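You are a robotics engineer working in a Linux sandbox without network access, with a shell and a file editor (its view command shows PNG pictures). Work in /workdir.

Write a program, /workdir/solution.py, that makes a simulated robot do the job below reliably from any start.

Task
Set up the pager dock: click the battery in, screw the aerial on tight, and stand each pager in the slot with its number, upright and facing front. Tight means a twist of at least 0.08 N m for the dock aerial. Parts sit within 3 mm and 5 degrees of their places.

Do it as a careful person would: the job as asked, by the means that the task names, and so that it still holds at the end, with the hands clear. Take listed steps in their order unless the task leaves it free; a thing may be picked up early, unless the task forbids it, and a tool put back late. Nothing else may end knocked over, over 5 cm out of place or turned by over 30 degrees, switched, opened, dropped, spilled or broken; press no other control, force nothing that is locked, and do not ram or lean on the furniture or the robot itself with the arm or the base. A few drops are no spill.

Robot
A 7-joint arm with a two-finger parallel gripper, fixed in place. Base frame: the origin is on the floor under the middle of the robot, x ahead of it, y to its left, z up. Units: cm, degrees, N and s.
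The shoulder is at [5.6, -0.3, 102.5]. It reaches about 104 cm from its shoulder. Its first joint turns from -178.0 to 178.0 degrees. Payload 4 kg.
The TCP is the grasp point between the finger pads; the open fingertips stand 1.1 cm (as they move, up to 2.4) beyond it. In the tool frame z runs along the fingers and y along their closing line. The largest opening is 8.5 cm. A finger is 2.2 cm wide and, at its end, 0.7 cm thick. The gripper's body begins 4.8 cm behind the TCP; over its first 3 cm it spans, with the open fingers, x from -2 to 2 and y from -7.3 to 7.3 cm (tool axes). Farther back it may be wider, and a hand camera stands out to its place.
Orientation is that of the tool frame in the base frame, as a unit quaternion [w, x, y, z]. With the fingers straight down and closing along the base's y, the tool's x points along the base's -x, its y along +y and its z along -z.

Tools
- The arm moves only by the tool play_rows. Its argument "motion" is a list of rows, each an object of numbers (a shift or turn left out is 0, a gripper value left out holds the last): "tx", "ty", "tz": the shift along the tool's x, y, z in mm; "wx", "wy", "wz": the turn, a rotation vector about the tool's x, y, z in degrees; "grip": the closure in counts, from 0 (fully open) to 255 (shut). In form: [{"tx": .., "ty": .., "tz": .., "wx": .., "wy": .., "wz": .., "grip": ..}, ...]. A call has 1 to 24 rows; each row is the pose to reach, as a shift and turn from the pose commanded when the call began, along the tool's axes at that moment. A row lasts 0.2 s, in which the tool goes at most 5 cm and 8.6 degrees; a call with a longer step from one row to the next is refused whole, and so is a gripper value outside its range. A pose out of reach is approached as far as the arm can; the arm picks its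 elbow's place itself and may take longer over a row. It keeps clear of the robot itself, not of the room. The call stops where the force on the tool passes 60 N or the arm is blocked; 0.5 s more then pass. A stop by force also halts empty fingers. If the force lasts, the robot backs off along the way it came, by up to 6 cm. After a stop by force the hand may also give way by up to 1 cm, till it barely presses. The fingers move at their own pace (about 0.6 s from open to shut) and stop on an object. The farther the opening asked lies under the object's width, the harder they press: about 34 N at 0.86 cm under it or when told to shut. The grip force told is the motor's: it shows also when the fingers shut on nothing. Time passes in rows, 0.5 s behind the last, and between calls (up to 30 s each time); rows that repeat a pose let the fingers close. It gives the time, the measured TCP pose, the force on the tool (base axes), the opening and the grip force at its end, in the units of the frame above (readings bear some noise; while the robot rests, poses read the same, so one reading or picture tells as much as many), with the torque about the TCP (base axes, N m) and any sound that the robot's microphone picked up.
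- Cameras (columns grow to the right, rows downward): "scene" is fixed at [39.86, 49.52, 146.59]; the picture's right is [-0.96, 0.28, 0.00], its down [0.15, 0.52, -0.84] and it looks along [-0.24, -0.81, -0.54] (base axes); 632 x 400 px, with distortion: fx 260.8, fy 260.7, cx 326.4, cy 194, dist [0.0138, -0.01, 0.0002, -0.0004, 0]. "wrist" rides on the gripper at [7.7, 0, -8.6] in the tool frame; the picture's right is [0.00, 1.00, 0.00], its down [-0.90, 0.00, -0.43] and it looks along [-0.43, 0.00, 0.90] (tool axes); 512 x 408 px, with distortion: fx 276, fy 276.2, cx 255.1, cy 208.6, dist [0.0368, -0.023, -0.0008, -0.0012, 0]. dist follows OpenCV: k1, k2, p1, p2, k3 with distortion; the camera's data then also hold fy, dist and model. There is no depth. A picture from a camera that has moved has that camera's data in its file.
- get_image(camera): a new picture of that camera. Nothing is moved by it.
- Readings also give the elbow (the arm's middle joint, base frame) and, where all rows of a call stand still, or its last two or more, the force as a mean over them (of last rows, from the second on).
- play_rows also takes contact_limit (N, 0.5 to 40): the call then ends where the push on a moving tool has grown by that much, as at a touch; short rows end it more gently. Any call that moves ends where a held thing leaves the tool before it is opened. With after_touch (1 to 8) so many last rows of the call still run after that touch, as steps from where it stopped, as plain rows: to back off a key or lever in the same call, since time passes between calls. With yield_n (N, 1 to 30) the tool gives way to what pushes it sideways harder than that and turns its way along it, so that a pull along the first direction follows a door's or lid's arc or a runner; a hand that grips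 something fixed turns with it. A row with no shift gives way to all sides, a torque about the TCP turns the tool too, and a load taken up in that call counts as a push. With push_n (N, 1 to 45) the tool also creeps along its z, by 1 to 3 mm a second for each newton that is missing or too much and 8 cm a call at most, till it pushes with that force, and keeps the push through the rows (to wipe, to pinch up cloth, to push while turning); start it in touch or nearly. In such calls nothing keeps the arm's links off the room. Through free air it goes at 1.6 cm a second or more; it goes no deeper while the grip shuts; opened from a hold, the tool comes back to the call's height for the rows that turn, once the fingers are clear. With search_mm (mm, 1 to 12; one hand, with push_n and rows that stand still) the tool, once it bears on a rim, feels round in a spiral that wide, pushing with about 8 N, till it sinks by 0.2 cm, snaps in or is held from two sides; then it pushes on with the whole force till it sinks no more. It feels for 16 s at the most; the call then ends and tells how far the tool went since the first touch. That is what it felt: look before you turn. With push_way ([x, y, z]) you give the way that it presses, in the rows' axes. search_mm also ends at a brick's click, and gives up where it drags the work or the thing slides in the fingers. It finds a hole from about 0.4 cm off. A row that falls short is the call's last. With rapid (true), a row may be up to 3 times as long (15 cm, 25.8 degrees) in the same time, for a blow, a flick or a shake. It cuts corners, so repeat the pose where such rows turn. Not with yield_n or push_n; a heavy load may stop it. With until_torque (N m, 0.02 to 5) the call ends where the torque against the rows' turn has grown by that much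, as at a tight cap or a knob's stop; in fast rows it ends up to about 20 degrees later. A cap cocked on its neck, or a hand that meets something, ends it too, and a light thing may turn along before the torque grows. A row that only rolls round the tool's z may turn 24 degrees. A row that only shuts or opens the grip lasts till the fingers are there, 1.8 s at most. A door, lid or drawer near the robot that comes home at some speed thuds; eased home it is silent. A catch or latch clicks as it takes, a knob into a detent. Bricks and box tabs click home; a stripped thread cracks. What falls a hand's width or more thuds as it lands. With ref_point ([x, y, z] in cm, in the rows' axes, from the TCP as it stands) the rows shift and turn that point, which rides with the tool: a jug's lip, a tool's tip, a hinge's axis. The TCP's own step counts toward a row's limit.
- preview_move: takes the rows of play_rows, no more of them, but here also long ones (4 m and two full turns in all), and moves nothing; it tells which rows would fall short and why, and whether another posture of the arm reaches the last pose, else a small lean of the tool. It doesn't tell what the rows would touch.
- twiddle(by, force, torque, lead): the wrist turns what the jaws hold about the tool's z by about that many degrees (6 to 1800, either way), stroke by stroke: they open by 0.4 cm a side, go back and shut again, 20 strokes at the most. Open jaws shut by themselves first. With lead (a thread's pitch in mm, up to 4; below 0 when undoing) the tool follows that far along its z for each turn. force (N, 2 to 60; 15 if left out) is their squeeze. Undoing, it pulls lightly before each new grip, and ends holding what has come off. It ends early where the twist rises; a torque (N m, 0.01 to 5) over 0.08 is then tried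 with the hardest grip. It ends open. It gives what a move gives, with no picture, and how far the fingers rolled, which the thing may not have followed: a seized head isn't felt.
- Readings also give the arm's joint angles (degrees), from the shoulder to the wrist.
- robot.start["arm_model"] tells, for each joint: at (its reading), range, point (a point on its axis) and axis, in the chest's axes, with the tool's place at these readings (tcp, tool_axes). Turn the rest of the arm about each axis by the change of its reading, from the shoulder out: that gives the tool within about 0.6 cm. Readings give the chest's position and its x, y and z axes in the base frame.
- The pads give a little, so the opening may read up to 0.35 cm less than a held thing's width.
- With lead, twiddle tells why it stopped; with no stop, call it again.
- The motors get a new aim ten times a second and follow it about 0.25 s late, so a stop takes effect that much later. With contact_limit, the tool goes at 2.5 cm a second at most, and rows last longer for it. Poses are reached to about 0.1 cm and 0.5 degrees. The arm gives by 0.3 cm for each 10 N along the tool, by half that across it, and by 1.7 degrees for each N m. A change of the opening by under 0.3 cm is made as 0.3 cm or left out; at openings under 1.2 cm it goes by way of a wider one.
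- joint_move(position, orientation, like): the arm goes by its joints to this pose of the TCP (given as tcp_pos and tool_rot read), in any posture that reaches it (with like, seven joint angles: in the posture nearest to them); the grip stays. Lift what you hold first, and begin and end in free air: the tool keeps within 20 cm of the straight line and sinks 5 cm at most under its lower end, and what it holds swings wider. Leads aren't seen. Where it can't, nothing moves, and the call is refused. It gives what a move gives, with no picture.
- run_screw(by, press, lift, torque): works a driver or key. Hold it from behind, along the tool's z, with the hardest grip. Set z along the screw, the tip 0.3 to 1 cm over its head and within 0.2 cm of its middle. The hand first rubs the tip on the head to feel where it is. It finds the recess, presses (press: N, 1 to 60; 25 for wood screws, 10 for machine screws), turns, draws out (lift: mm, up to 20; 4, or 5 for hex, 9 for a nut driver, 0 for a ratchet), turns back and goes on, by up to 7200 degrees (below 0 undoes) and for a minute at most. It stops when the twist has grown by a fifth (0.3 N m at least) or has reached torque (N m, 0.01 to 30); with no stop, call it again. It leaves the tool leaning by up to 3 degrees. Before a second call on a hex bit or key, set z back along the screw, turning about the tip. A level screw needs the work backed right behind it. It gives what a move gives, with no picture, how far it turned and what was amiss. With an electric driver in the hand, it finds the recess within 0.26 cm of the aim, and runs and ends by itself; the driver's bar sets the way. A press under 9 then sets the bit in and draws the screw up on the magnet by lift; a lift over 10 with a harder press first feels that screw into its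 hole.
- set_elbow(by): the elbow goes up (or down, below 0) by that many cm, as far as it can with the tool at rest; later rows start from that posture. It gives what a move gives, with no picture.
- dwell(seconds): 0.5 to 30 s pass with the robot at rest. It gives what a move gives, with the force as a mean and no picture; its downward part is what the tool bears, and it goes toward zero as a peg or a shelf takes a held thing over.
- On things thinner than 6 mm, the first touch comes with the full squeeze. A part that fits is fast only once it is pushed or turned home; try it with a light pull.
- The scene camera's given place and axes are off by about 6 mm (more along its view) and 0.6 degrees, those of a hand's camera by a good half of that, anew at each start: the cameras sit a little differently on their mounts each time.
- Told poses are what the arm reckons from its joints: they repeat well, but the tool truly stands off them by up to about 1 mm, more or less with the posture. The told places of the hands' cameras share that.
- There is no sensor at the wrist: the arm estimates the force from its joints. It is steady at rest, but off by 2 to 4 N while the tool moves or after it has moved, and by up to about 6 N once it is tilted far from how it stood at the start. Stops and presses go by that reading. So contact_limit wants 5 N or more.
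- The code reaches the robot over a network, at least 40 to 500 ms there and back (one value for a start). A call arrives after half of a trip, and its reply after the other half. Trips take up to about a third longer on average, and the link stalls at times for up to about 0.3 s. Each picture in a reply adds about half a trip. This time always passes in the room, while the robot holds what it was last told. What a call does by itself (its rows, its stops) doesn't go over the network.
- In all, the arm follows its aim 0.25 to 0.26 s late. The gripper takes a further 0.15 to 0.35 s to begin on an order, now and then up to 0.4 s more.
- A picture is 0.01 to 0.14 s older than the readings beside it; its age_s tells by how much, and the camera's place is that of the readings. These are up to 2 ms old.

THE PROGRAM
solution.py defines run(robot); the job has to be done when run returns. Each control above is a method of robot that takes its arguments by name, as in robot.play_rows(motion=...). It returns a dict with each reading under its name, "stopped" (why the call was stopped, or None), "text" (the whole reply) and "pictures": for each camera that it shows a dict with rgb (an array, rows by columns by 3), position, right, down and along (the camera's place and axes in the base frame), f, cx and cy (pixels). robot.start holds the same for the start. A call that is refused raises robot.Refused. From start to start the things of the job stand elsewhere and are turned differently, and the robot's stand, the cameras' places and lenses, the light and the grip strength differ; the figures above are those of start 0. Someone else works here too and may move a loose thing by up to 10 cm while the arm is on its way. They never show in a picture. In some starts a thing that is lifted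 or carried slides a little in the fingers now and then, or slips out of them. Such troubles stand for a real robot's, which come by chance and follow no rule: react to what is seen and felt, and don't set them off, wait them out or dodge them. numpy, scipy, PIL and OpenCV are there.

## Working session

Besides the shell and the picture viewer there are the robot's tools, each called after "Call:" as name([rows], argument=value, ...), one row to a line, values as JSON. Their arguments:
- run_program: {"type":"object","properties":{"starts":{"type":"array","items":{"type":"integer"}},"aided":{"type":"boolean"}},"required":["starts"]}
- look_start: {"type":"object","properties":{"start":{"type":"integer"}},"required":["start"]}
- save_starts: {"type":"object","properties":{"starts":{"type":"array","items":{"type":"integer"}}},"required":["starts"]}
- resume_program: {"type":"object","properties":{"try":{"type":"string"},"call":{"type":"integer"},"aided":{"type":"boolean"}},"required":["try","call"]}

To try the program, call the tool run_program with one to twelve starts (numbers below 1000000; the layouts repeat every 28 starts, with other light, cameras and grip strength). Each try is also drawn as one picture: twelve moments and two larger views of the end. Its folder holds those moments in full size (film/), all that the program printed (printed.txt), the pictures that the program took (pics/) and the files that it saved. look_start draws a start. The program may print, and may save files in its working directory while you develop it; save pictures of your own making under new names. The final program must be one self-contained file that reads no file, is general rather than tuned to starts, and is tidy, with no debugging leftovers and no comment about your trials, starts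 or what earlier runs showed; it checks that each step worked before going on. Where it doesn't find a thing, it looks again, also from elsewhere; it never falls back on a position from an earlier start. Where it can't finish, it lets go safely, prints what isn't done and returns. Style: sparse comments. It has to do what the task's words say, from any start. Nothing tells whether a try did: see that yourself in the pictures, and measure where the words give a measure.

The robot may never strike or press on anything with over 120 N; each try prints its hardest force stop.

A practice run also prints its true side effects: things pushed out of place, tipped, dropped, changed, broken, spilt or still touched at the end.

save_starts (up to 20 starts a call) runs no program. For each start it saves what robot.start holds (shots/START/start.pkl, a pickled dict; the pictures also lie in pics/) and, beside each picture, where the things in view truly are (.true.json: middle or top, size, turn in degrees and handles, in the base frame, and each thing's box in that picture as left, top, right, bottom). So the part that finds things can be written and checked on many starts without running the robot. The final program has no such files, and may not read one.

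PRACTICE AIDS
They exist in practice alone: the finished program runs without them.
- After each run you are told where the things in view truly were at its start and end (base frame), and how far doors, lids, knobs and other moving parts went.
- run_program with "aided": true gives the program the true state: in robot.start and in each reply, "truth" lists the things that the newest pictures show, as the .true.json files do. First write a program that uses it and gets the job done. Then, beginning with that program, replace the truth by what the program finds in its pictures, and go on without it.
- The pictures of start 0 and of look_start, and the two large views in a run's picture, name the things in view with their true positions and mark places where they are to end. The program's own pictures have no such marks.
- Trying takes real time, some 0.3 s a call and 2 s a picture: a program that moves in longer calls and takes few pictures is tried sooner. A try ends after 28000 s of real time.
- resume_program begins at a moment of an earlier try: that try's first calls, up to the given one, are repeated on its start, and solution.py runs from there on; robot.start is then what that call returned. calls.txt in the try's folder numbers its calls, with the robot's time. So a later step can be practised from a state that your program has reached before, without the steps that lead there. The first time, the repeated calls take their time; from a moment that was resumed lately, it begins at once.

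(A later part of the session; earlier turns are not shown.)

```bash
cd /workdir; cat src/f_robot.py src/g_world.py
```

```text
# ---------------------------------------------------------------- the robot's controls

def between(A, B, s):
    v = offset(A, B)
    return A @ nudge(v * s)


def route_poses(route, step, swing):
    """Poses along straight legs, at most step (cm) and swing (degrees) apart, without the first."""
    out = []
    for A, B in zip(route, route[1:]):
        d, a = apart(A, B)
        n = max(1, int(np.ceil(max(d / step, a / swing) - 1e-6)))
        out += [between(A, B, (k + 1) / n) for k in range(n)]
    return out


def counts(width):
    return int(round(np.clip(255 * (1 - width / FULL_OPEN), 0, 255)))


class Arm:
    def __init__(self, robot):
        self.robot, self.kin, self.mount, self.snaps, self.view = robot, Kinematics(robot.start), np.eye(4), 0, None
        self.note(robot.start)
        self.lens = inv(self.T) @ View(robot.start["pictures"]["wrist"]).told

    def note(self, reply, goal=None, touching=False):
        """Takes in a reply; tells whether the goal was reached. The aim is the pose that rows count from."""
        w, x, y, z = reply["tool_rot"]
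        self.T = pose(Rotation.from_quat([x, y, z, w]).as_matrix(), reply["tcp_pos"])
        self.q, self.force = np.array(reply["joint angles"]), np.array(reply["wrist_force"])
        self.width, self.reply = reply["width"], reply
        self.aim = self.T
        self.snaps += any(line.startswith("heard") and "snap" in line for line in reply["text"].splitlines())
        if goal is None or "now the measured one" in reply["text"]:
            return False
        sag = self.T[2, 3] - goal[2, 3]
        if within(self.T, raised(goal, sag), 0.4 if touching else 0.2, 1.8):
            self.aim = raised(goal, sag * (abs(sag) > 0.1))
        return not reply["stopped"] and within(self.T, goal, 0.5, 2)

    def look(self):
        view = self.view = View(self.robot.get_image(camera="wrist")["pictures"]["wrist"], self.mount)
        self.T = view.tool = view.told @ inv(self.lens)
        hand = finger_boxes(self.width) + knuckle_boxes(self.width) + HAND_BODY[:1]
        view.blockers = placed(self.T, [(B, h + 0.2) for B, h in hand])
        return view

    def rows(self, poses):
        keys = ("tx", "ty", "tz", "wx", "wy", "wz")
        return [dict(zip(keys, (offset(self.aim, P) * [10, 10, 10, 1, 1, 1]).tolist())) for P in poses]

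    def reaches(self, route):
        poses = route_poses([self.aim, *route], 100, 100)
        return not self.robot.preview_move(motion=self.rows(poses)).get("would fall short")

    def glide(self, *route, step=2.0, swing=6.0, **options):
        """Goes along straight legs; tells whether the last pose was reached."""
        poses = route_poses([self.aim, *route], step, swing)
        for _ in range(4 + len(poses) // 24):
            piece, width = poses[:24], self.width
            if self.note(self.robot.play_rows(motion=self.rows(piece), **options), piece[-1], bool(options)):
                poses = poses[24:]
            elif "held" in (self.reply["stopped"] or "") and abs(self.width - width) < 0.3:
                poses = poses[np.argmin([np.dot(apart(self.T, P), (1 / step, 1 / swing)) for P in piece]):]
            else:
                break
            if not poses:
                return True
        return False

    def steer(self, *route, width=None):
        """Rows round something fixed, which may hold the tool off its aim."""
        poses = route_poses([self.aim, *route], 2, 8) or [self.aim]
        rows = self.rows(poses) if width is None else [{"grip": counts(width)}]
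        self.note(self.robot.play_rows(motion=rows))
        if self.reply["stopped"] or not within(self.T, poses[-1], 1.0, 4):
            raise Trouble("the hand can't follow its way")
        self.aim = poses[-1]

    def settle(self, T):
        for _ in range(2):
            if not within(self.aim, T, 0.03, 0.3):
                self.lower(T, 14, 0.4)
        if not within(self.T, T, 0.4, 2):
            raise Trouble("the hand can't line up")

    def rise(self, h):
        return self.glide(raised(self.aim, h), step=1)

    def lower(self, T, force=7, step=0.2):
        return self.glide(T, step=step, contact_limit=force)

    def grip(self, width):
        self.note(self.robot.play_rows(motion=[{"grip": counts(width)}]), self.aim, True)

    def push(self, force, T):
        rows, down = self.rows([T] * 7), (-self.aim[2, :3]).tolist()
        self.note(self.robot.play_rows(motion=rows, push_n=force, push_way=down), T, True)

    def press(self, forces, unloaded):
        """Pushes down ever harder until something snaps, giving way to the sideways strain that this brings; then eases off."""
        start, snaps = self.aim, self.snaps
        for force in forces:
            self.push(force, shift(*GIVE * (self.force - unloaded)[:2]) @ self.aim)
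            if self.snaps > snaps or self.reply["stopped"]:
                break
        self.push(3, raised(start, (self.aim - start)[2, 3]))

    def swing_to(self, T, like):
        x, y, z, w = Rotation.from_matrix(T[:3, :3]).as_quat()
        try:
            return self.note(self.robot.joint_move(position=T[:3, 3].tolist(), orientation=[w, x, y, z], like=like.tolist()), T)
        except self.robot.Refused:
            return False


# ---------------------------------------------------------------- what is known of the table

Grasp = namedtuple("Grasp", "G width cost final")  # G: the tool's pose in the part's frame
Move = namedtuple("Move", "grasp to final")
SPARES = (1.5, 1.1, 0.7)  # how much wider than a part the fingers open
HOVER = 7.0
AMPLE = 3.0
UNSEEN_HEIGHT = 25


def pinches(frame, width, level, spots, leans, cost=0.0, final=False):
    """Grasps that close along the frame's x and come from its +z side, the fingertips down to the level."""
    grasps = []
    for (k, y), lean, flip in itertools.product(enumerate(spots), leans, (0, 180)):
        corner = 1.1 * np.sin(np.radians(lean))
        tips = frame @ shift(0, y - corner, level + abs(corner)) @ turn(x=-lean) @ HAND_DOWN @ turn(z=flip)
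        grasps.append(Grasp(tips @ shift(z=-tip_reach(width)), width, cost + 0.3 * k + abs(lean) / 40, final))
    return grasps


class Part:
    """A thing to be put in. Its seats are poses on the dock; it meets their rim when it is `lead` above them."""

    def __init__(self, name, boxes, shape, coat, grasps, rests, seats, lead):
        self.name, self.boxes, self.shape, self.coat, self.grasps = name, boxes, shape, coat, grasps
        self.rests, self.seats, self.lead = rests, seats, lead
        self.points = skin(boxes, 0.75)
        self.T, self.sure, self.seated, self.done, self.failed, self.drags = None, False, False, False, [], 0
        self.number, self.orient = None, lambda views, T: T  # orient: chooses among poses of the same outline


def pager(number):
    over, slot = turn(y=180), shift(*SLOTS[number], PLATE_TOP + 4.6) @ turn(x=90)
    grasps = pinches(np.eye(4), 4.5, -0.5, (1.5, 3.0, 0.2), (25, 30, 35, 40, 45, 55), final=True)
    grasps += pinches(np.eye(4), 4.5, -0.5, (0, 2.5, -2.5, 3.8, -3.8), (0, 15, -15, -30, -45))
    grasps += pinches(over, 4.5, -0.5, (1.5, 3.0), (30, 40, 50, 60), 0.5, final=True)
    grasps += pinches(over, 4.5, -0.5, (0, 2.5, -2.5, 3.8, -3.8), (0, 20, -20, -40))
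    grasps += pinches(turn(x=-90), 4.5, 2.4, (0,), (0, 20, -20), 1.0, final=True)
    grasps += pinches(turn(x=90), 4.5, 2.4, (0,), (0, 25, -25), 1.0)
    grasps += [g for s in (90, -90) for g in pinches(turn(y=s), 1.5, -0.3, (2.0,), (0, 30, 45, 60), 1.0)]
    grasps = [g._replace(cost=g.cost + g.final * (abs(unit(apply(g.G, LENS))[2]) < GRAZING)) for g in grasps]
    rests = [shift(z=0.75), shift(z=0.75) @ over, shift(z=2.25) @ turn(y=90), shift(z=2.25) @ turn(y=-90), shift(z=4.6) @ turn(x=90)]
    part = Part(f"pager {number}", PAGER_BOXES, pager_shape, PAGER_COAT, grasps, rests, [slot], SLEEVE_TOP - PLATE_TOP)
    part.number = number
    return part


def battery():
    grasps = []
    for yaw, width in ((0, 5.5), (90, 3.5)):
        grasps += pinches(turn(z=yaw), width, -0.15, (0,), (0, 12, -12, 22, -22, 32, -32), (width - 3.5) / 5, True)
        for side in (0, 180):
            grasps += pinches(turn(x=side) @ turn(z=yaw), width, -0.8, (0,), (0, 30, -30, 45, -45, 60, -60), 0.2)
    rests = [shift(z=1.1), shift(z=1.75) @ turn(x=90), shift(z=1.75) @ turn(x=-90), shift(z=1.1) @ turn(x=180)]
    part = Part("battery", BATTERY_BOXES, battery_shape, BATTERY_COAT, grasps, rests, [shift(*BAY, PLATE_TOP + 1.1)], BAY_TOP - PLATE_TOP)
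    part.orient = by_lettering
    return part


def aerial():
    spins = [turn(z=a) for a in range(0, 360, 30)]
    grasps = [g for R in spins[:6] for g in pinches(R, 2.2, 0.35, (0,), (0, 15, -15, 30, -30, 45, -45), final=True)]
    grasps += pinches(turn(x=90), 2.2, -0.62, (1.1,), (0, -20, -40))
    grasps += pinches(turn(x=90), 2.2, -0.62, (1.8,), (12, 20, 28, 35, 45, 55))
    seats = [shift(*STUD, THREAD[0]) @ R for R in spins]
    part = Part("aerial", AERIAL_BOXES, aerial_shape, AERIAL_COAT, grasps, [np.eye(4), AERIAL_LYING], seats, STUD_TOP - THREAD[0])
    part.orient = lambda views, T: T @ turn(z=heading(T[2]) + 90)
    return part


@functools.lru_cache(None)
def hand_points(width):
    """Points on the hand and the wrist, and the margin that each is to keep."""
    wrist = [box((-4.5, 4.5), (-4.5, 4.5), (-36, -16))]
    groups = ((finger_boxes(width), 0.6, 0.1), (knuckle_boxes(width), 1.1, 0.25), (HAND_BODY, 1.3, 0.5), (wrist, 2.3, 0.8))
    points = [skin(boxes, step) for boxes, step, _ in groups]
    points[-1][:, :2] = 4.6 * unit(points[-1][:, :2])
    margins = np.repeat([g[2] for g in groups], [len(p) for p in points])
    points = np.concatenate(points)
    outer = box_distance(points, [b for g in groups for b in g[0]]) > -0.05
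    return points[outer], margins[outer]


class World:
    def __init__(self, unknown_below):
        self.unknown_below, self.table, self.dock, self.clutter, self.ground = unknown_below, None, None, None, None
        self.battery, self.aerial = battery(), aerial()
        self.pagers = {n: pager(n) for n in SLOTS}
        self.parts = [self.battery, self.aerial, *self.pagers.values()]

    def solids(self, *skip):
        groups = [placed(p.T, p.boxes) for p in self.parts if p.T is not None and p not in skip]
        return groups + ([placed(self.dock, DOCK_BOXES)] if self.dock is not None else [])

    def boxes(self, *skip):
        return [b for group in self.solids(*skip) for b in group]

    def things(self, *skip):
        return [b for group in self.solids(*skip)[:-1] for b in group]

    def dark(self, *skip):
        """The boxes of all that stands out from the table and from the dock's plate."""
        return self.things(*skip) + placed(self.dock, DOCK_BOXES[1:-1])

    def map_room(self, views, points):
        """Points above the table count as solid down to it; so does all that is far from its bare top, save in front."""
        size, things = (140, 140, 48), self.boxes()
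        self.corner = np.r_[self.dock[:2, 3] - 70, self.table]
        X = self.corner + np.moveaxis(np.indices((*size[:2], 1)), 0, -1)[:, :, 0]
        taken = box_distance(X, things) < 1.5
        seen, bare = bare_top(views, X, ~taken & (box_distance(X, placed(self.dock, DOCK_BOXES)) < 8))
        patches = ndimage.label(ndimage.binary_opening(bare | taken, np.ones((3, 3))))[0]
        top = patches == patches[70, 70]
        self.ground = ndimage.distance_transform_edt(top) - ndimage.distance_transform_edt(~top)
        span = cv2.fillConvexPoly(np.zeros(top.shape, np.uint8), cv2.convexHull(cv2.findNonZero(np.uint8(top))), 1)
        known = seen & (ndimage.distance_transform_edt(~ndimage.binary_fill_holes(top)) < np.where(span, 2.5, 4.5)) | taken
        height = np.where(known | (apply(inv(self.dock), X)[..., 1] < -10), 0, UNSEEN_HEIGHT)
        points = points[box_distance(points, things) > 1.2]
        if len(points):
            points = points[cKDTree(points).query_ball_point(points, 1.0, return_length=True) >= 12]
        cells = np.round(points - self.corner).astype(int)
        cells = cells[((cells >= 0) & (cells < size)).all(1)]
        np.maximum.at(height, (cells[:, 0], cells[:, 1]), cells[:, 2] + 1)
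        self.clutter = ndimage.distance_transform_edt(np.arange(size[2]) >= height[..., None]).astype(np.float32)
        self.unknown_below = -np.inf

    def footing(self, X):
        """How far within the table's bare top points lie, seen from above."""
        cells = (X - self.corner).reshape(-1, 3)[:, :2].T
        return ndimage.map_coordinates(self.ground, cells, order=1, mode="nearest").reshape(X.shape[:-1])

    def may_lie(self, X, view):
        steep = unit(view.eye - X)[2] > 0.65
        return steep and (self.ground is None or self.footing(X) > -2.5 and self.distance(X + UP, *self.parts) > 0)

    def distance(self, X, *skip):
        """From points to the nearest thing on the table."""
        flat = X.reshape(-1, 3)
        d = np.minimum(flat[:, 2] - self.unknown_below, 3 * AMPLE)
        if self.clutter is not None:
            d = np.minimum(d, ndimage.map_coordinates(self.clutter, (flat - self.corner).T, order=1, mode="nearest") - 1.2)
        for boxes in self.solids(*skip):
            reach = np.linalg.norm(boxes[0][1]) + 2 * AMPLE + 2
            near = np.flatnonzero(((flat - boxes[0][0][:3, 3]) ** 2).sum(1) < reach ** 2)
            d[near] = np.minimum(d[near], box_distance(flat[near], boxes))
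        return d.reshape(X.shape[:-1])

    def room(self, poses, width, *skip, load=None):
        """The clearance that the hand, with its load of points, has to spare at each pose."""
        points, margins = hand_points(round(width, 1))
        if load is not None:
            points, margins = np.r_[points, load], np.r_[margins, np.zeros(len(load))]
        X = apply(np.reshape(poses, (-1, 4, 4)), points)
        spare = self.distance(X, *skip) - margins
        if self.table is not None:
            above = X[..., 2] - self.table - margins
            spare = np.minimum(spare, np.where((margins > 0.2) | (above < 0), above, AMPLE))
        return spare.min(1)


class Planner:
    """Chooses grasps, and resting places on the way where one grasp won't do."""

    def __init__(self, world, kin):
        self.world, self.kin = world, kin

    def strain(self, poses):
        """How awkward each pose is for the arm (inf: out of reach, or a link meets something)."""
        q, cost = self.kin.postures(poses)
        best = cost.argmin(1)
        rows = np.arange(len(best))
        links = self.kin.links(q[rows, best])[1]
        return np.where(self.world.distance(links[:, 4:16]).min(1) > 6, cost[rows, best], np.inf)

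    def passage(self, starts, ends):
        """The cost, beyond their own strain, of going from each of the poses to its end."""
        (p, a), (q, b) = self.kin.postures(starts), self.kin.postures(ends)
        a, b = [np.minimum(c, 99) - np.minimum(c, 99).min(1, keepdims=True) for c in (a, b)]
        p, q = p[:, :, None], q[:, None]
        way = (np.abs(p - q).max(-1) / 140) ** 2 + 3 * (p[..., 5] * q[..., 5] < 0)
        return np.minimum((a[:, :, None] + b[:, None] + way).min((1, 2)), 4)

    def rate(self, part, T, grasps):
        """The cost of coming down on, or leaving, the part at T with each grasp."""
        poses = np.array([T @ g.G for g in grasps]).reshape(-1, 4, 4)
        cost = np.where(poses[:, 2, 2] < -0.25, 0.0, np.inf)
        live = np.flatnonzero(np.isfinite(cost))
        if len(live):
            cost[live] = np.maximum(self.strain(poses[live]), self.strain(raised(poses[live], HOVER)))
        for width in {g.width for g in grasps}:
            for spare, h in ((SPARES[-1], 0), (0, 0), (SPARES[-1], 2), (SPARES[-1], 4.5), (SPARES[-1], HOVER)):
                live = [i for i, g in enumerate(grasps) if g.width == width and cost[i] < 6]
                if live:
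                    room = self.world.room(raised(poses[live], h), width + spare, part)
                    cost[live] += np.where(room > 0.8 * (h == HOVER), np.maximum(0, 1 - room / (0.8 + 1.7 * (h == HOVER))) * 0.7, np.inf)
        for F in part.failed:
            cost += 1.5 * ((np.linalg.norm((poses - F)[:, :3, 3], axis=1) < 4) & (np.linalg.norm((poses - F)[:, :3, :3], axis=(1, 2)) < 0.45))
        return np.where(cost < 6, cost, np.inf)

    def opening(self, part, T, width):
        """The widest opening for which there is room on the way down to the tool pose T."""
        poses = [raised(T, h) for h in (0, 2, 4.5, HOVER)]
        return next((width + s for s in SPARES if self.world.room(poses, width + s, part).min() > 0.1), width + SPARES[-1])

    def spots(self, part, rest):
        """Free places where the part can rest on the table, the handiest first."""
        world = self.world
        grid = itertools.product(range(-30, 31, 3), range(-24, 19, 3), [0], [0], [0], range(0, 360, 30))
        poses = world.dock @ nudge(list(grid)) @ rest
        poses = poses[world.footing(apply(poses, skin(part.boxes, 2.3))).min(1) > 1.5]
        room = world.distance(apply(poses, skin(part.boxes, 2.3)), part).min(1)
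        poses, room = poses[room > 1.5], room[room > 1.5]
        effort = np.array([np.dot(apart(part.T, S), (0.03, 0.004)) for S in poses]) + np.maximum(0, 1 - room / 4)
        return [(effort[i], poses[i]) for i in np.argsort(effort)]

    def stopovers(self, part, ahead, wanted, thorough=False):
        """The cost from holding the part with each wanted grasp to its seat, with one more stop on the table, and that stop."""
        grasps, bias = part.grasps, np.array([g.cost for g in part.grasps])
        costs, stops = np.full(len(grasps), np.inf), [None] * len(grasps)
        for k, rest in enumerate(part.rests):
            upper = [(rest @ g.G)[2, 2] < -0.35 and apply(rest @ g.G, hand_points(g.width)[0])[:, 2].min() > 0 for g in grasps]
            first = np.array([j for j in wanted if upper[j]][:30], int)
            then = [j for j in np.argsort(ahead + bias) if upper[j] and np.isfinite(ahead[j])][:14]
            spots, hits = self.spots(part, rest) if len(first) and then else [], 0
            for effort, S in spots[:60] + spots[60::max(1, len(spots) // 150) | 1]:
                onward = (self.rate(part, S, [grasps[j] for j in then]) + (ahead + bias)[then]).min()
                if np.isfinite(onward):
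                    cost = self.rate(part, S, [grasps[j] for j in first]) + onward + effort + 1 + 2 * (k > 0)
                    for j, c in zip(first, cost):
                        costs[j], stops[j] = min((costs[j], stops[j]), (c, S), key=lambda f: f[0])
                    hits += np.isfinite(cost).any()
                if hits >= 25:
                    break
            if hits >= 25 and not thorough:
                break
        return costs, stops

    def next_move(self, part, regrasps=0):
        """The grasp to take now, and the part's next pose: in its seat, or on the table. None if it is hemmed in."""
        grasps, bias = part.grasps, np.array([g.cost for g in part.grasps])
        here = self.rate(part, part.T, grasps) + bias
        finals = [i for i, g in enumerate(grasps) if g.final]
        seats = [self.world.dock @ S for S in part.seats]
        there = np.full((len(seats), len(grasps)), np.inf)
        there[:, finals] = [self.rate(part, S, [grasps[i] for i in finals]) for S in seats]
        if not np.isfinite(there).any():
            raise Cramped(f"no room for the hand at the place for the {part.name}")
        if not np.isfinite(here).any():
            return None
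        K, I = np.unravel_index(np.argsort((here + there).ravel())[:120], there.shape)
        held = np.array([g.G for g in grasps])
        costs = (here + there)[K, I] + self.passage(part.T @ held[I], np.array(seats)[K] @ held[I])
        k, i, direct, ahead = K[costs.argmin()], I[costs.argmin()], costs.min(), there.min(0)
        for _ in range(3 * (direct > 6)):
            costs, stops = self.stopovers(part, ahead, np.argsort(here)[:np.isfinite(here).sum()])
            for j in np.flatnonzero(np.isfinite(costs)):
                costs[j] += self.passage(part.T @ held[j], stops[j] @ held[j])[0]
            j = (here + costs).argmin()
            if here[j] + costs[j] < direct + 3 - 2 * regrasps and not within(part.T, stops[j], 1.5, 10):
                return Move(grasps[j], stops[j], False)
            if np.isfinite(direct):
                break
            ahead = np.minimum(ahead, self.stopovers(part, ahead, [j for j in np.argsort(bias) if np.isinf(ahead[j])], True)[0])
        return Move(grasps[i], part.seats[k], True) if np.isfinite(direct) else None

    def poking(self, part, *shifts):
        """Tool poses with the shut fingertips on the middle of a part, and the cost of each, with its shifted twins."""
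        X = apply(part.T, part.points)
        middle = X.mean(0)
        top = np.r_[middle[:2], X[np.linalg.norm((X - middle)[:, :2], axis=1) < 1, 2].max()]
        leans = np.repeat([0, 12, 24], 12)
        tools = np.array([shift(*top) @ turn(z=30 * k) @ turn(x=lean) @ HAND_DOWN @ shift(z=-tip_reach(0) - lean / 50)
                          for k, lean in enumerate(leans)])
        poses = [raised(tools, HOVER), tools, *(D @ tools for D in shifts)]
        return tools, leans / 20 + sum(np.where(self.world.room(T, 0, part) > 0, self.strain(T), np.inf) for T in poses)

    def poke(self, part):
        tools, cost = self.poking(part)
        if not np.isfinite(cost).any():
            raise Cramped(f"no room for the hand at the {part.name}")
        return tools[cost.argmin()]

    def drag(self, part):
        """Tool poses between which the shut fingertips, bearing on a hemmed-in part, draw it clear."""
        world, X = self.world, apply(part.T, part.points)
        least, ways = min(world.distance(X, part).min(), 0.2) - 0.15, []
        for angle, length in itertools.product(range(0, 360, 20), (2.5, 4, 6)):
            way = length * turn(z=angle)[:3, 0]
            room = world.distance(X + np.linspace(0, 1, 9)[:, None, None] * way, part).min(1)
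            if room.min() > least and world.footing(X + way).min() > min(world.footing(X).min(), 2):
                ways.append((length / 6 - min(room[-1], 2), shift(*way)))
        for _, D in sorted(ways, key=lambda f: f[0])[:12 * (part.drags < 5)]:
            tools, cost = self.poking(part, D)
            if np.isfinite(cost).any() and np.isfinite(self.rate(part, D @ part.T, part.grasps)).any():
                return tools[cost.argmin()], D @ tools[cost.argmin()]
        raise Cramped(f"no room for the hand at the {part.name}")

    def stroke(self, part):
        """Tool poses, 15 degrees apart, for one clockwise stroke on the aerial."""
        grasps, best = pinches(np.eye(4), 2.2, 0.4, (0,), (0, 10, 20, 30, 40)), (np.inf, None)
        spins = [self.world.dock @ part.seats[0] @ turn(z=-a) for a in range(0, 360, 15)]
        costs = np.array([self.rate(part, S, grasps) for S in spins]) + [g.cost for g in grasps]
        for (steps, extra), k in itertools.product(((6, 0), (4, 1), (2, 3)), range(len(spins))):
            run = (k + np.arange(steps + 1)) % len(spins)
            cost = costs[run].max(0) + extra
            best = min(best, (cost.min(), [spins[j] @ grasps[cost.argmin()].G for j in run]), key=lambda f: f[0])
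        if best[1] is None:
            raise Trouble("no room to turn the aerial")
        return best[1]
```

```bash
cd /workdir; cat src/a_geom.py src/b_arm.py src/c_view.py; cat dev/tail.py
```

```text
"""Sets up the pager dock: battery, aerial, then the eight pagers. Units: cm, degrees, N."""
import contextlib
import copy
import functools
import itertools
from collections import namedtuple

import cv2
import numpy as np
from scipy import ndimage
from scipy.optimize import linear_sum_assignment
from scipy.spatial import cKDTree
from scipy.spatial.transform import Rotation

UP = np.array([0.0, 0.0, 1.0])


class Trouble(Exception):
    """A step didn't work."""


class Cramped(Trouble):
    """The fingers don't fit round a part where it lies."""


# ---------------------------------------------------------------- poses

def pose(R=np.eye(3), p=(0, 0, 0)):
    T = np.eye(4)
    T[:3, :3], T[:3, 3] = R, p
    return T


def shift(x=0.0, y=0.0, z=0.0):
    return pose(p=(x, y, z))


def turn(x=0.0, y=0.0, z=0.0):
    return pose(Rotation.from_rotvec([x, y, z], degrees=True).as_matrix())


def nudge(v):
    """The pose of a shift (cm) and a rotation vector (degrees), or the poses of rows of these."""
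    v = np.asarray(v, float)
    T = np.zeros(v.shape[:-1] + (4, 4))
    T[..., :3, :3] = Rotation.from_rotvec(v[..., 3:6].reshape(-1, 3), degrees=True).as_matrix().reshape(v.shape[:-1] + (3, 3))
    T[..., :3, 3], T[..., 3, 3] = v[..., :3], 1
    return T


def offset(A, B):
    """The shift and rotation vector that take A to B, in A's axes."""
    D = inv(A) @ B
    return np.r_[D[:3, 3], Rotation.from_matrix(D[:3, :3]).as_rotvec(degrees=True)]


def apart(A, B):
    v = offset(A, B)
    return np.linalg.norm(v[:3]), np.linalg.norm(v[3:])


def within(A, B, cm, degrees):
    return np.less(apart(A, B), (cm, degrees)).all()


def inv(T):
    return np.linalg.inv(T)


def apply(T, X):
    return np.asarray(X, float) @ np.swapaxes(T[..., :3, :3], -1, -2) + (T[:3, 3] if T.ndim == 2 else T[..., None, :3, 3])


def raised(T, h):
    return shift(z=h) @ T


def heading(v):
    return np.degrees(np.arctan2(v[1], v[0]))


def wrap(a):
    return (a + 180) % 360 - 180


def unit(v):
    return v / np.maximum(np.linalg.norm(v, axis=-1, keepdims=True), 1e-9)


def box(x, y, z):
    """A box from its three ranges, as its pose and half sizes."""
    r = np.array([x, y, z], float)
    return shift(*r.mean(1)), np.abs(r[:, 1] - r[:, 0]) / 2


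def placed(T, boxes):
    return [(T @ B, h) for B, h in boxes]


def skin(boxes, step):
    """Points on the faces of boxes."""
    out = []
    for B, h in boxes:
        g = np.stack(np.meshgrid(*[np.linspace(-a, a, int(np.ceil(2 * a / step)) + 1) for a in h]), -1).reshape(-1, 3)
        out.append(apply(B, g[(np.abs(g) > h - 1e-6).any(1)]))
    return np.concatenate(out)


def panels(boxes, step):
    """Rows of a point on the faces of boxes and its normal, whose length is the area that it stands for."""
    rows = []
    for (B, h), axis, side in itertools.product(boxes, range(3), (-1, 1)):
        counts = np.where(np.arange(3) == axis, 1, np.ceil(2 * h / step)).astype(int)
        X = np.stack(np.meshgrid(*[(np.arange(n) + 0.5) * 2 * a / n - a for a, n in zip(h, counts)]), -1).reshape(-1, 3)
        X[:, axis] = side * h[axis]
        rows.append(np.c_[apply(B, X), np.tile(side * B[:3, axis] * 4 * h.prod() / h[axis] / len(X), (len(X), 1))])
    return np.concatenate(rows)


def box_distance(X, boxes):
    d = np.full(X.shape[:-1], np.inf)
    for B, h in boxes:
        e = np.abs((X - B[:3, 3]) @ B[:3, :3]) - h
        d = np.minimum(d, np.sqrt((np.maximum(e, 0) ** 2).sum(-1)) + np.minimum(e.max(-1), 0))
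    return d


def hidden(eye, X, boxes):
    """Which points lie behind any of the boxes, seen from the eye."""
    out = np.zeros(len(X), bool)
    for B, h in boxes:
        o = (eye - B[:3, 3]) @ B[:3, :3]
        d = (X - eye) @ B[:3, :3]
        d = np.where(np.abs(d) < 1e-9, 1e-9, d)
        a, b = (-h - o) / d, (h - o) / d
        near, far = np.minimum(a, b).max(1), np.maximum(a, b).min(1)
        out |= (near < far) & (far > 0) & (near < 1)
    return out


# ---------------------------------------------------------------- the arm and its hand

FULL_OPEN = 8.5
LENS = (7.7, 0, -8.6)
GIVE = 0.015  # cm per N, across the tool
HAND_DOWN = pose([[0, 1, 0], [1, 0, 0], [0, 0, -1]])  # fingers down, closing along x, camera towards +y
HAND_BODY = [box((-2, 2), (-4.3, 4.3), (-8, -4.8)), box((-3.8, 3.8), (-4.3, 4.3), (-16, -8)),
             box((3.8, 10.2), (-2.3, 2.3), (-12.6, -10)), box((6.4, 9.4), (-2.3, 2.3), (-10, -8.1)),
             box((-5.5, -3.8), (-2, 2), (-12.4, -8.3)), box((3.8, 8.2), (-4.8, 4.8), (-18, -14.5))]


def tip_reach(width):
    """How far the fingertips stand beyond the TCP."""
    return 1.1 + 0.93 * (np.sqrt(5.715 ** 2 - (width / 2 - 0.5) ** 2) - 4.31)


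def finger_boxes(width):
    w, t = width / 2, tip_reach(width)
    return [box((-1.1, 1.1), (s * w, s * (w + thick)), (t - a, t - b))
            for s in (-1, 1) for thick, a, b in ((0.75, 0.8, 0), (1.4, 4.2, 0.8))]


def knuckle_boxes(width):
    w, t = width / 2, tip_reach(width)
    return [b for s in (-1, 1) for b in (box((-2, 2), (s * max(w - 1, 0.85), s * (w + 3.1)), (-4.8, t - 4.2)),
                                         box((-1.7, 1.7), (s * 4.3, s * max(w + 3.1, 6.6)), (-9.5, -4.8)))]


class Kinematics:
    SWIVELS = np.array([0, 12, -12, 25, -25, 40, -40, 60, -60])

    def __init__(self, start):
        model, C = start["arm_model"], np.array(start["chest axes"]).T
        self.zero = np.array(model["at"])
        self.low, self.high = np.array(model["range"]).T
        self.points = np.array(model["point"]) @ C.T + start["chest position"]
        self.axes = unit(np.array(model["axis"]) @ C.T)
        self.tool = pose(Rotation.from_matrix(C @ np.array(model["tool_axes"]).T).as_matrix(),
                         C @ model["tcp"] + start["chest position"])
        self.shoulder = self.points[1]
        self.wrist = apply(inv(self.tool), self.points[5]) * UP

    def forward(self, q):
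        """Tool poses, joint places and joint axes for rows of joint angles."""
        q = np.atleast_2d(q)
        R, t = np.tile(np.eye(3), (len(q), 1, 1)), np.zeros((len(q), 3))
        P, A = np.empty((2, len(q), 7, 3))
        for i, a in enumerate(np.radians(q - self.zero).T):
            P[:, i], A[:, i] = R @ self.points[i] + t, R @ self.axes[i]
            K = np.cross(np.eye(3), self.axes[i])
            R = R @ (np.eye(3) + np.sin(a)[:, None, None] * K + (1 - np.cos(a))[:, None, None] * (K @ K))
            t = P[:, i] - R @ self.points[i]
        T = np.tile(np.eye(4), (len(q), 1, 1))
        T[:, :3, :3], T[:, :3, 3] = R, t
        return T @ self.tool, P, A

    def postures(self, T):
        """Elbow-up joint angles for each pose, and how awkward each is (inf: out of reach)."""
        T = np.repeat(np.reshape(T, (-1, 4, 4)), len(self.SWIVELS), 0)
        goal = T[:, :3, :3] @ self.wrist + T[:, :3, 3]
        q = np.zeros((len(T), 7))
        q[:, 0], q[:, 1], q[:, 3] = heading((goal - self.points[0]).T), 15, 90
        q[:, 2] = np.resize(self.SWIVELS, len(T))
        free = [0, 1, 3]
        for _ in range(10):
            T0, P, A = self.forward(q)
            miss = goal - P[:, 5]
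            J = np.cross(A[:, free], P[:, 5:6] - P[:, free])
            step = np.linalg.solve(J @ J.transpose(0, 2, 1) + 2 * np.eye(3), J @ miss[..., None])[..., 0]
            q[:, free] += np.clip(np.degrees(step), -25, 25)
            q[:, 3] = np.clip(q[:, 3], 5, 170)
        T0, P, A = self.forward(q)
        B = np.stack([np.cross(A[:, 5], A[:, 4]), A[:, 5], A[:, 4]], -1)
        M = B.transpose(0, 2, 1) @ T[:, :3, :3] @ T0[:, :3, :3].transpose(0, 2, 1) @ B
        q[:, 4:] = np.degrees([np.arctan2(M[:, 1, 2], M[:, 0, 2]), np.arccos(np.clip(M[:, 2, 2], -1, 1)),
                               np.arctan2(M[:, 2, 1], -M[:, 2, 0])]).T
        q = wrap(np.stack([q, q * [1, 1, 1, 1, 1, -1, 1] + [0, 0, 0, 0, 180, 0, 180]], 1))
        room = np.minimum(q - self.low, self.high - q)
        cost = (np.abs(q[..., 2]) / 60 + np.abs(q[..., 4]) / 150 + np.maximum(0, 1 - np.abs(q[..., 5]) / 22) * 2
                + (np.maximum(0, 1 - room / [20, 20, 20, 12, 30, 15, 25]) ** 2).sum(-1) * 3
                + np.maximum(0, 1 - q[..., 3] / 35) * 3)
        cost[(room.min(-1) < 3) | (np.linalg.norm(goal - P[:, 5], axis=1) > 0.2)[:, None]] = np.inf
        q = q.reshape(-1, 2 * len(self.SWIVELS), 7)
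        return q, cost.reshape(q.shape[:2]) + np.interp(self.bend(q), (6, 10, 18), (9, 2, 0))[:, None]

    @staticmethod
    def bend(postures):
        """How far each pose is from straightening the shoulder and the wrist at once, where the arm lurches."""
        return np.hypot(postures[:, 0, 1], postures[:, 0, 5])

    def near(self, T, q):
        """The joint angles nearest to q that put the tool at T."""
        for _ in range(20):
            (now,), (P,), (A,) = self.forward(q)
            v = offset(now, T)
            miss = np.r_[now[:3, :3] @ v[:3], 20 * now[:3, :3] @ np.radians(v[3:])]
            J = np.c_[np.cross(A, now[:3, 3] - P), 20 * A].T
            q = q + np.clip(np.degrees(J.T @ np.linalg.solve(J @ J.T + np.eye(6), miss)), -10, 10)
        return q

    def links(self, q):
        """Tool poses, and points along the middle of the arm's links."""
        T, P, _ = self.forward(q)
        flange = T[:, :3, 3] - 17 * T[:, :3, 2]
        spans = ((P[:, 1], P[:, 3], 8), (P[:, 3], P[:, 5], 8), (P[:, 5], flange, 5))
        return T, np.concatenate([np.linspace(a, b, n, axis=1) for a, b, n in spans], 1)


# ---------------------------------------------------------------- pictures and edge fitting

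GREY, RED, BLUE, YELLOW = range(4)
CHANNELS = np.array([[0.3, 0.5, 0.2], [1, -1, 0], [-1, 0, 1], [0.5, 0.5, -1]], np.float32)


class View:
    """A picture with its camera's pose, and the boxes (the hand) that stand in its way."""

    def __init__(self, picture, mount=np.eye(4), blockers=(), tool=None):
        self.rgb = np.asarray(picture["rgb"])[..., :3]
        self.told = pose(np.array([picture["right"], picture["down"], picture["along"]]).T, picture["position"])
        self.cam, self.blockers, self.tool = self.told @ mount, list(blockers), tool
        self.K = np.array([[picture["f"], 0, picture["cx"]], [0, picture.get("fy", picture["f"]), picture["cy"]], [0, 0, 1]])
        self.dist = np.array(picture.get("dist", np.zeros(5)), float)
        level = np.percentile(self.rgb[::4, ::4, 1], 75) + 5
        self.colour = cv2.GaussianBlur(self.rgb.astype(np.float32) / np.float32(level), (0, 0), 0.6)
        self.layers, self.pagers = self.colour @ CHANNELS.T, None

    @property
    def eye(self):
        return self.cam[:3, 3]

    def unblocked(self):
        twin = copy.copy(self)
        twin.blockers = []
        return twin

    def project(self, X, cam=None):
        cam = self.cam if cam is None else cam
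        Y = (X - cam[:3, 3]) @ cam[:3, :3]
        x, y = np.clip(np.moveaxis(Y[..., :2] / np.maximum(Y[..., 2:], 1e-3), -1, 0), -1.6, 1.6)
        k1, k2, p1, p2, k3 = self.dist
        r = np.minimum(x * x + y * y, 2.2)
        g = 1 + r * (k1 + r * (k2 + r * k3))
        uv = np.stack([x * g + 2 * p1 * x * y + p2 * (r + 2 * x * x), y * g + p1 * (r + 2 * y * y) + 2 * p2 * x * y], -1)
        return np.where(Y[..., 2:] > 1, uv * np.diag(self.K)[:2] + self.K[:2, 2], -999.0)

    def rays(self, uv):
        xy = cv2.undistortPoints(np.reshape(uv, (-1, 1, 2)).astype(float), self.K, self.dist)[:, 0]
        return unit(np.c_[xy, np.ones(len(xy))] @ self.cam[:3, :3].T)

    def on_level(self, uv, z):
        d = self.rays(uv)
        return self.eye + d * (z - self.eye[2]) / np.minimum(d[:, 2:], -1e-3)

    def inside(self, uv, margin=2):
        return ((uv >= margin) & (uv <= np.array(self.rgb.shape[1::-1]) - 1 - margin)).all(-1)

    def sees(self, X, others=()):
        return self.inside(self.project(X)) & ~hidden(self.eye, X, self.blockers + list(others))

    def sample(self, image, uv):
        uv = uv.astype(np.float32)
        return cv2.remap(image, uv[..., 0], uv[..., 1], cv2.INTER_LINEAR, borderMode=cv2.BORDER_REPLICATE)

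    def patch(self, T, xs, ys, image=None):
        """The picture laid flat on the x-y plane of T."""
        X = np.stack([*np.meshgrid(xs, ys), np.zeros((len(ys), len(xs)))], -1)
        return self.sample(self.layers if image is None else image, self.project(apply(T, X)))


def outline(corners, channel, sign, step=0.3, inset=0.2):
    """Edge samples round a polygon; the channel is higher (sign 1) or lower (sign -1) within."""
    corners, rows = np.array(corners, float), []
    for a, b in zip(corners, np.roll(corners, -1, 0)):
        t, length = unit(b - a), np.linalg.norm(b - a)
        inward = corners.mean(0) - a
        inward = sign * unit(inward - t * (inward @ t))
        for s in np.linspace(inset, length - inset, max(2, int(length / step))):
            rows.append(np.r_[a + s * t, t, inward, channel])
    return np.array(rows)


def rectangle(x, y, z):
    return [(x[0], y[0], z), (x[1], y[0], z), (x[1], y[1], z), (x[0], y[1], z)]


def ring(radius, z, n, phase=0.0):
    a = np.radians(phase + np.arange(n) * 360 / n)
    return np.c_[radius * np.cos(a), radius * np.sin(a), np.full(n, z)]


class Shape:
    """Printed edges (marks), and edges (rims) that show only where the solids stand out from what is behind.

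    The marks of a silhouette show only against a light ground.
    """

    def __init__(self, marks=None, rims=None, solids=(), sign=-1, silhouette=False):
        self.marks, self.rims = [np.zeros((0, 10)) if e is None else e for e in (marks, rims)]
        self.edges, self.solids, self.sign, self.silhouette = np.r_[self.marks, self.rims], list(solids), sign, silhouette

    def visible(self, view, T, others):
        """The indices of the edge samples to be seen, with their pixels and normals towards the high side."""
        E = self.edges
        X = apply(T, E[:, :3])
        uv = view.project(X)
        along = unit(view.project(X + 0.05 * E[:, 3:6] @ T[:3, :3].T) - uv)
        normal = along[:, ::-1] * [1, -1]
        side = ((view.project(X + 0.05 * E[:, 6:9] @ T[:3, :3].T) - uv) * normal).sum(1)
        solids, dark = placed(T, self.solids), view.blockers + list(others)
        depth = 2.0 if self.silhouette else 1 - 0.12 / np.linalg.norm(X - view.eye, axis=1, keepdims=True)
        keep = view.inside(uv, 4) & ~hidden(view.eye, view.eye + depth * (X - view.eye), solids + dark)
        rim = np.flatnonzero(keep & (np.arange(len(E)) >= len(self.marks)))
        if len(rim):
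            beside = uv[rim] + np.array([0.4, 2, -0.4, -2])[:, None, None] * normal[rim]
            alike = solids + (dark if self.sign < 0 else [])
            solid = hidden(view.eye, view.eye + 500 * view.rays(beside), alike).reshape(2, 2, -1).sum(1)
            side[rim] = self.sign * np.fix((solid[0] - solid[1]) / 2)
        index = np.flatnonzero(keep & (side != 0))
        return index, uv[index], normal[index] * np.sign(side[index])[:, None]


def match_edges(view, shape, T, reach, others=()):
    """For each edge sample in view: its index, the pixel of the picture's edge, its normal and its strength."""
    index, uv, normal = shape.visible(view, T, others)
    if not len(index):
        return index, uv, normal, np.zeros(0)
    s = np.arange(-reach - 1.5, reach + 1.6, 0.5)
    rows = np.arange(len(index))
    line = uv[:, None] + s[:, None] * normal[:, None]
    profile = sum(view.sample(view.layers, line + k * (normal[:, ::-1] * [1, -1])[:, None]) for k in (-1, 0, 1)) / 3
    profile = profile[rows, :, shape.edges[index, 9].astype(int)]
    slope, s = profile[:, 4:] - profile[:, :-4], s[2:-2]
    peak = (slope[:, 1:-1] >= slope[:, :-2]) & (slope[:, 1:-1] > slope[:, 2:])
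    merit = np.sqrt(np.maximum(slope[:, 1:-1], 0)) * peak * (1 - 0.5 * (s[1:-1] / reach) ** 2)
    k = merit.argmax(1) + 1
    a, b, c = slope[rows, k - 1], slope[rows, k], slope[rows, k + 1]
    at = s[k] + 0.5 * np.clip(0.5 * (c - a) / np.maximum(2 * b - a - c, 1e-6), -1, 1)
    return index, uv + at[:, None] * normal, normal, np.where(merit.max(1) > 0, b, 0)


def fit(jobs, slack, reaches, bloom=0.0):
    """Fits parameters so that shapes meet the pictures' edges.

    A job is (view, shape, other solids, function from the parameters to the shape's and the camera's pose).
    Bloom is how far (pixels) blur may shift a shape's edges towards their dark side.
    Gives the parameters and the share of the edge samples that then agree.
    """
    shapes = list({id(job[1]): job[1] for job in jobs}.values()) if bloom else []
    n, share = len(slack), 0.0
    v, slack = np.zeros(n), np.r_[slack, [bloom] * len(shapes)]
    for reach in reaches:
        found, grain = [], []
        for view, shape, others, poses in jobs:
            T, cam = poses(v)
            index, uv, normal, strength = match_edges(view, shape, view.cam @ inv(cam) @ T, reach, others)
            found.append((view, poses, shape.edges[index, :3], uv, normal, np.clip(strength / 0.05 - 0.5, 0, 1)))
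            grain.append(np.maximum(1, 22 / np.linalg.norm(apply(T, found[-1][2]) - cam[:3, 3], axis=1)))
        trust, grain = np.concatenate([f[-1] for f in found]), np.concatenate(grain)
        if trust.sum() < 8:
            return v, 0.0

        def misses(v):
            return np.concatenate([((view.project(apply(poses(v)[0], X), poses(v)[1]) - uv) * normal).sum(1)
                                   for view, poses, X, uv, normal, _ in found])

        r = misses(v)
        J = np.stack([(misses(v + e) - r) / 0.01 for e in 0.01 * np.eye(n)]
                     + [np.repeat([job[1] is s for job in jobs], [len(f[-1]) for f in found]) for s in shapes], 1)
        step, prior = np.zeros(len(slack)), np.r_[v, np.zeros(len(shapes))] / slack ** 2
        for scale in np.geomspace(reach, max(reach / 5, 0.45), 6):
            w = trust / (1 + ((r + J @ step) / np.maximum(scale, 0.45 * grain)) ** 2) ** 2
            step = np.linalg.solve(J.T @ (J * w[:, None]) + np.diag(slack ** -2), -J.T @ (w * r) - prior)
        v = v + step[:n]
        share = float(np.mean((np.abs(r + J @ step) < grain) * trust))
    return v, share



# ---- dev recorder
import pickle as _p, sys as _s, time as _t, traceback as _tb
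class _Rec:
    def __init__(s,r): s._r=r; s.start=r.start; s.Refused=r.Refused; s.log=[]
    def __getattr__(s,n):
        def f(**k):
            st=[x.name for x in _tb.extract_stack()[:-1]]; st=st[len(st)-st[::-1].index('run'):] if 'run' in st else st[-4:]
            try: r=getattr(s._r,n)(**k)
            except s.Refused as e: s.log.append((n,k,{'refused':str(e)},st,None)); raise
            c=dict(r); c['pictures']={a:{x:y for x,y in p.items() if x!='rgb'} for a,p in r.get('pictures',{}).items()}
            j=_JOB[0] if _JOB else None
            state=j and n=='get_image' and dict(mount=j.arm.mount,lens=j.arm.lens,dock=j.world.dock,table=j.world.table,held=j.held and j.held.name,hold=j.hold,width=j.arm.width,parts={p.name:p.T for p in j.world.parts})
            s.log.append((n,k,c,st,state)); return r
        return f
def log(*a): LOG.append(f'{len(_JOB[0].arm.robot.log)} '+' '.join(str(x) for x in a))
np.set_printoptions(suppress=True,linewidth=200)
_JOB=[]; _init=Job.__init__
def _i(s,r): _init(s,r); _JOB.append(s)
Job.__init__=_i
_run=run
def run(robot):
    r=_Rec(robot); t=_t.process_time()
    try: _run(r)
    except Exception: print(_tb.format_exc()[-600:])
    finally:
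        st=dict(robot.start); st['pictures']={a:{x:y for x,y in p.items() if x!='rgb'} for a,p in st['pictures'].items()}
        _p.dump((st,r.log),open('log.pkl','wb')); print('cpu',round(_t.process_time()-t)); open('log.txt','w').write('\n'.join(LOG)+'\n')
```

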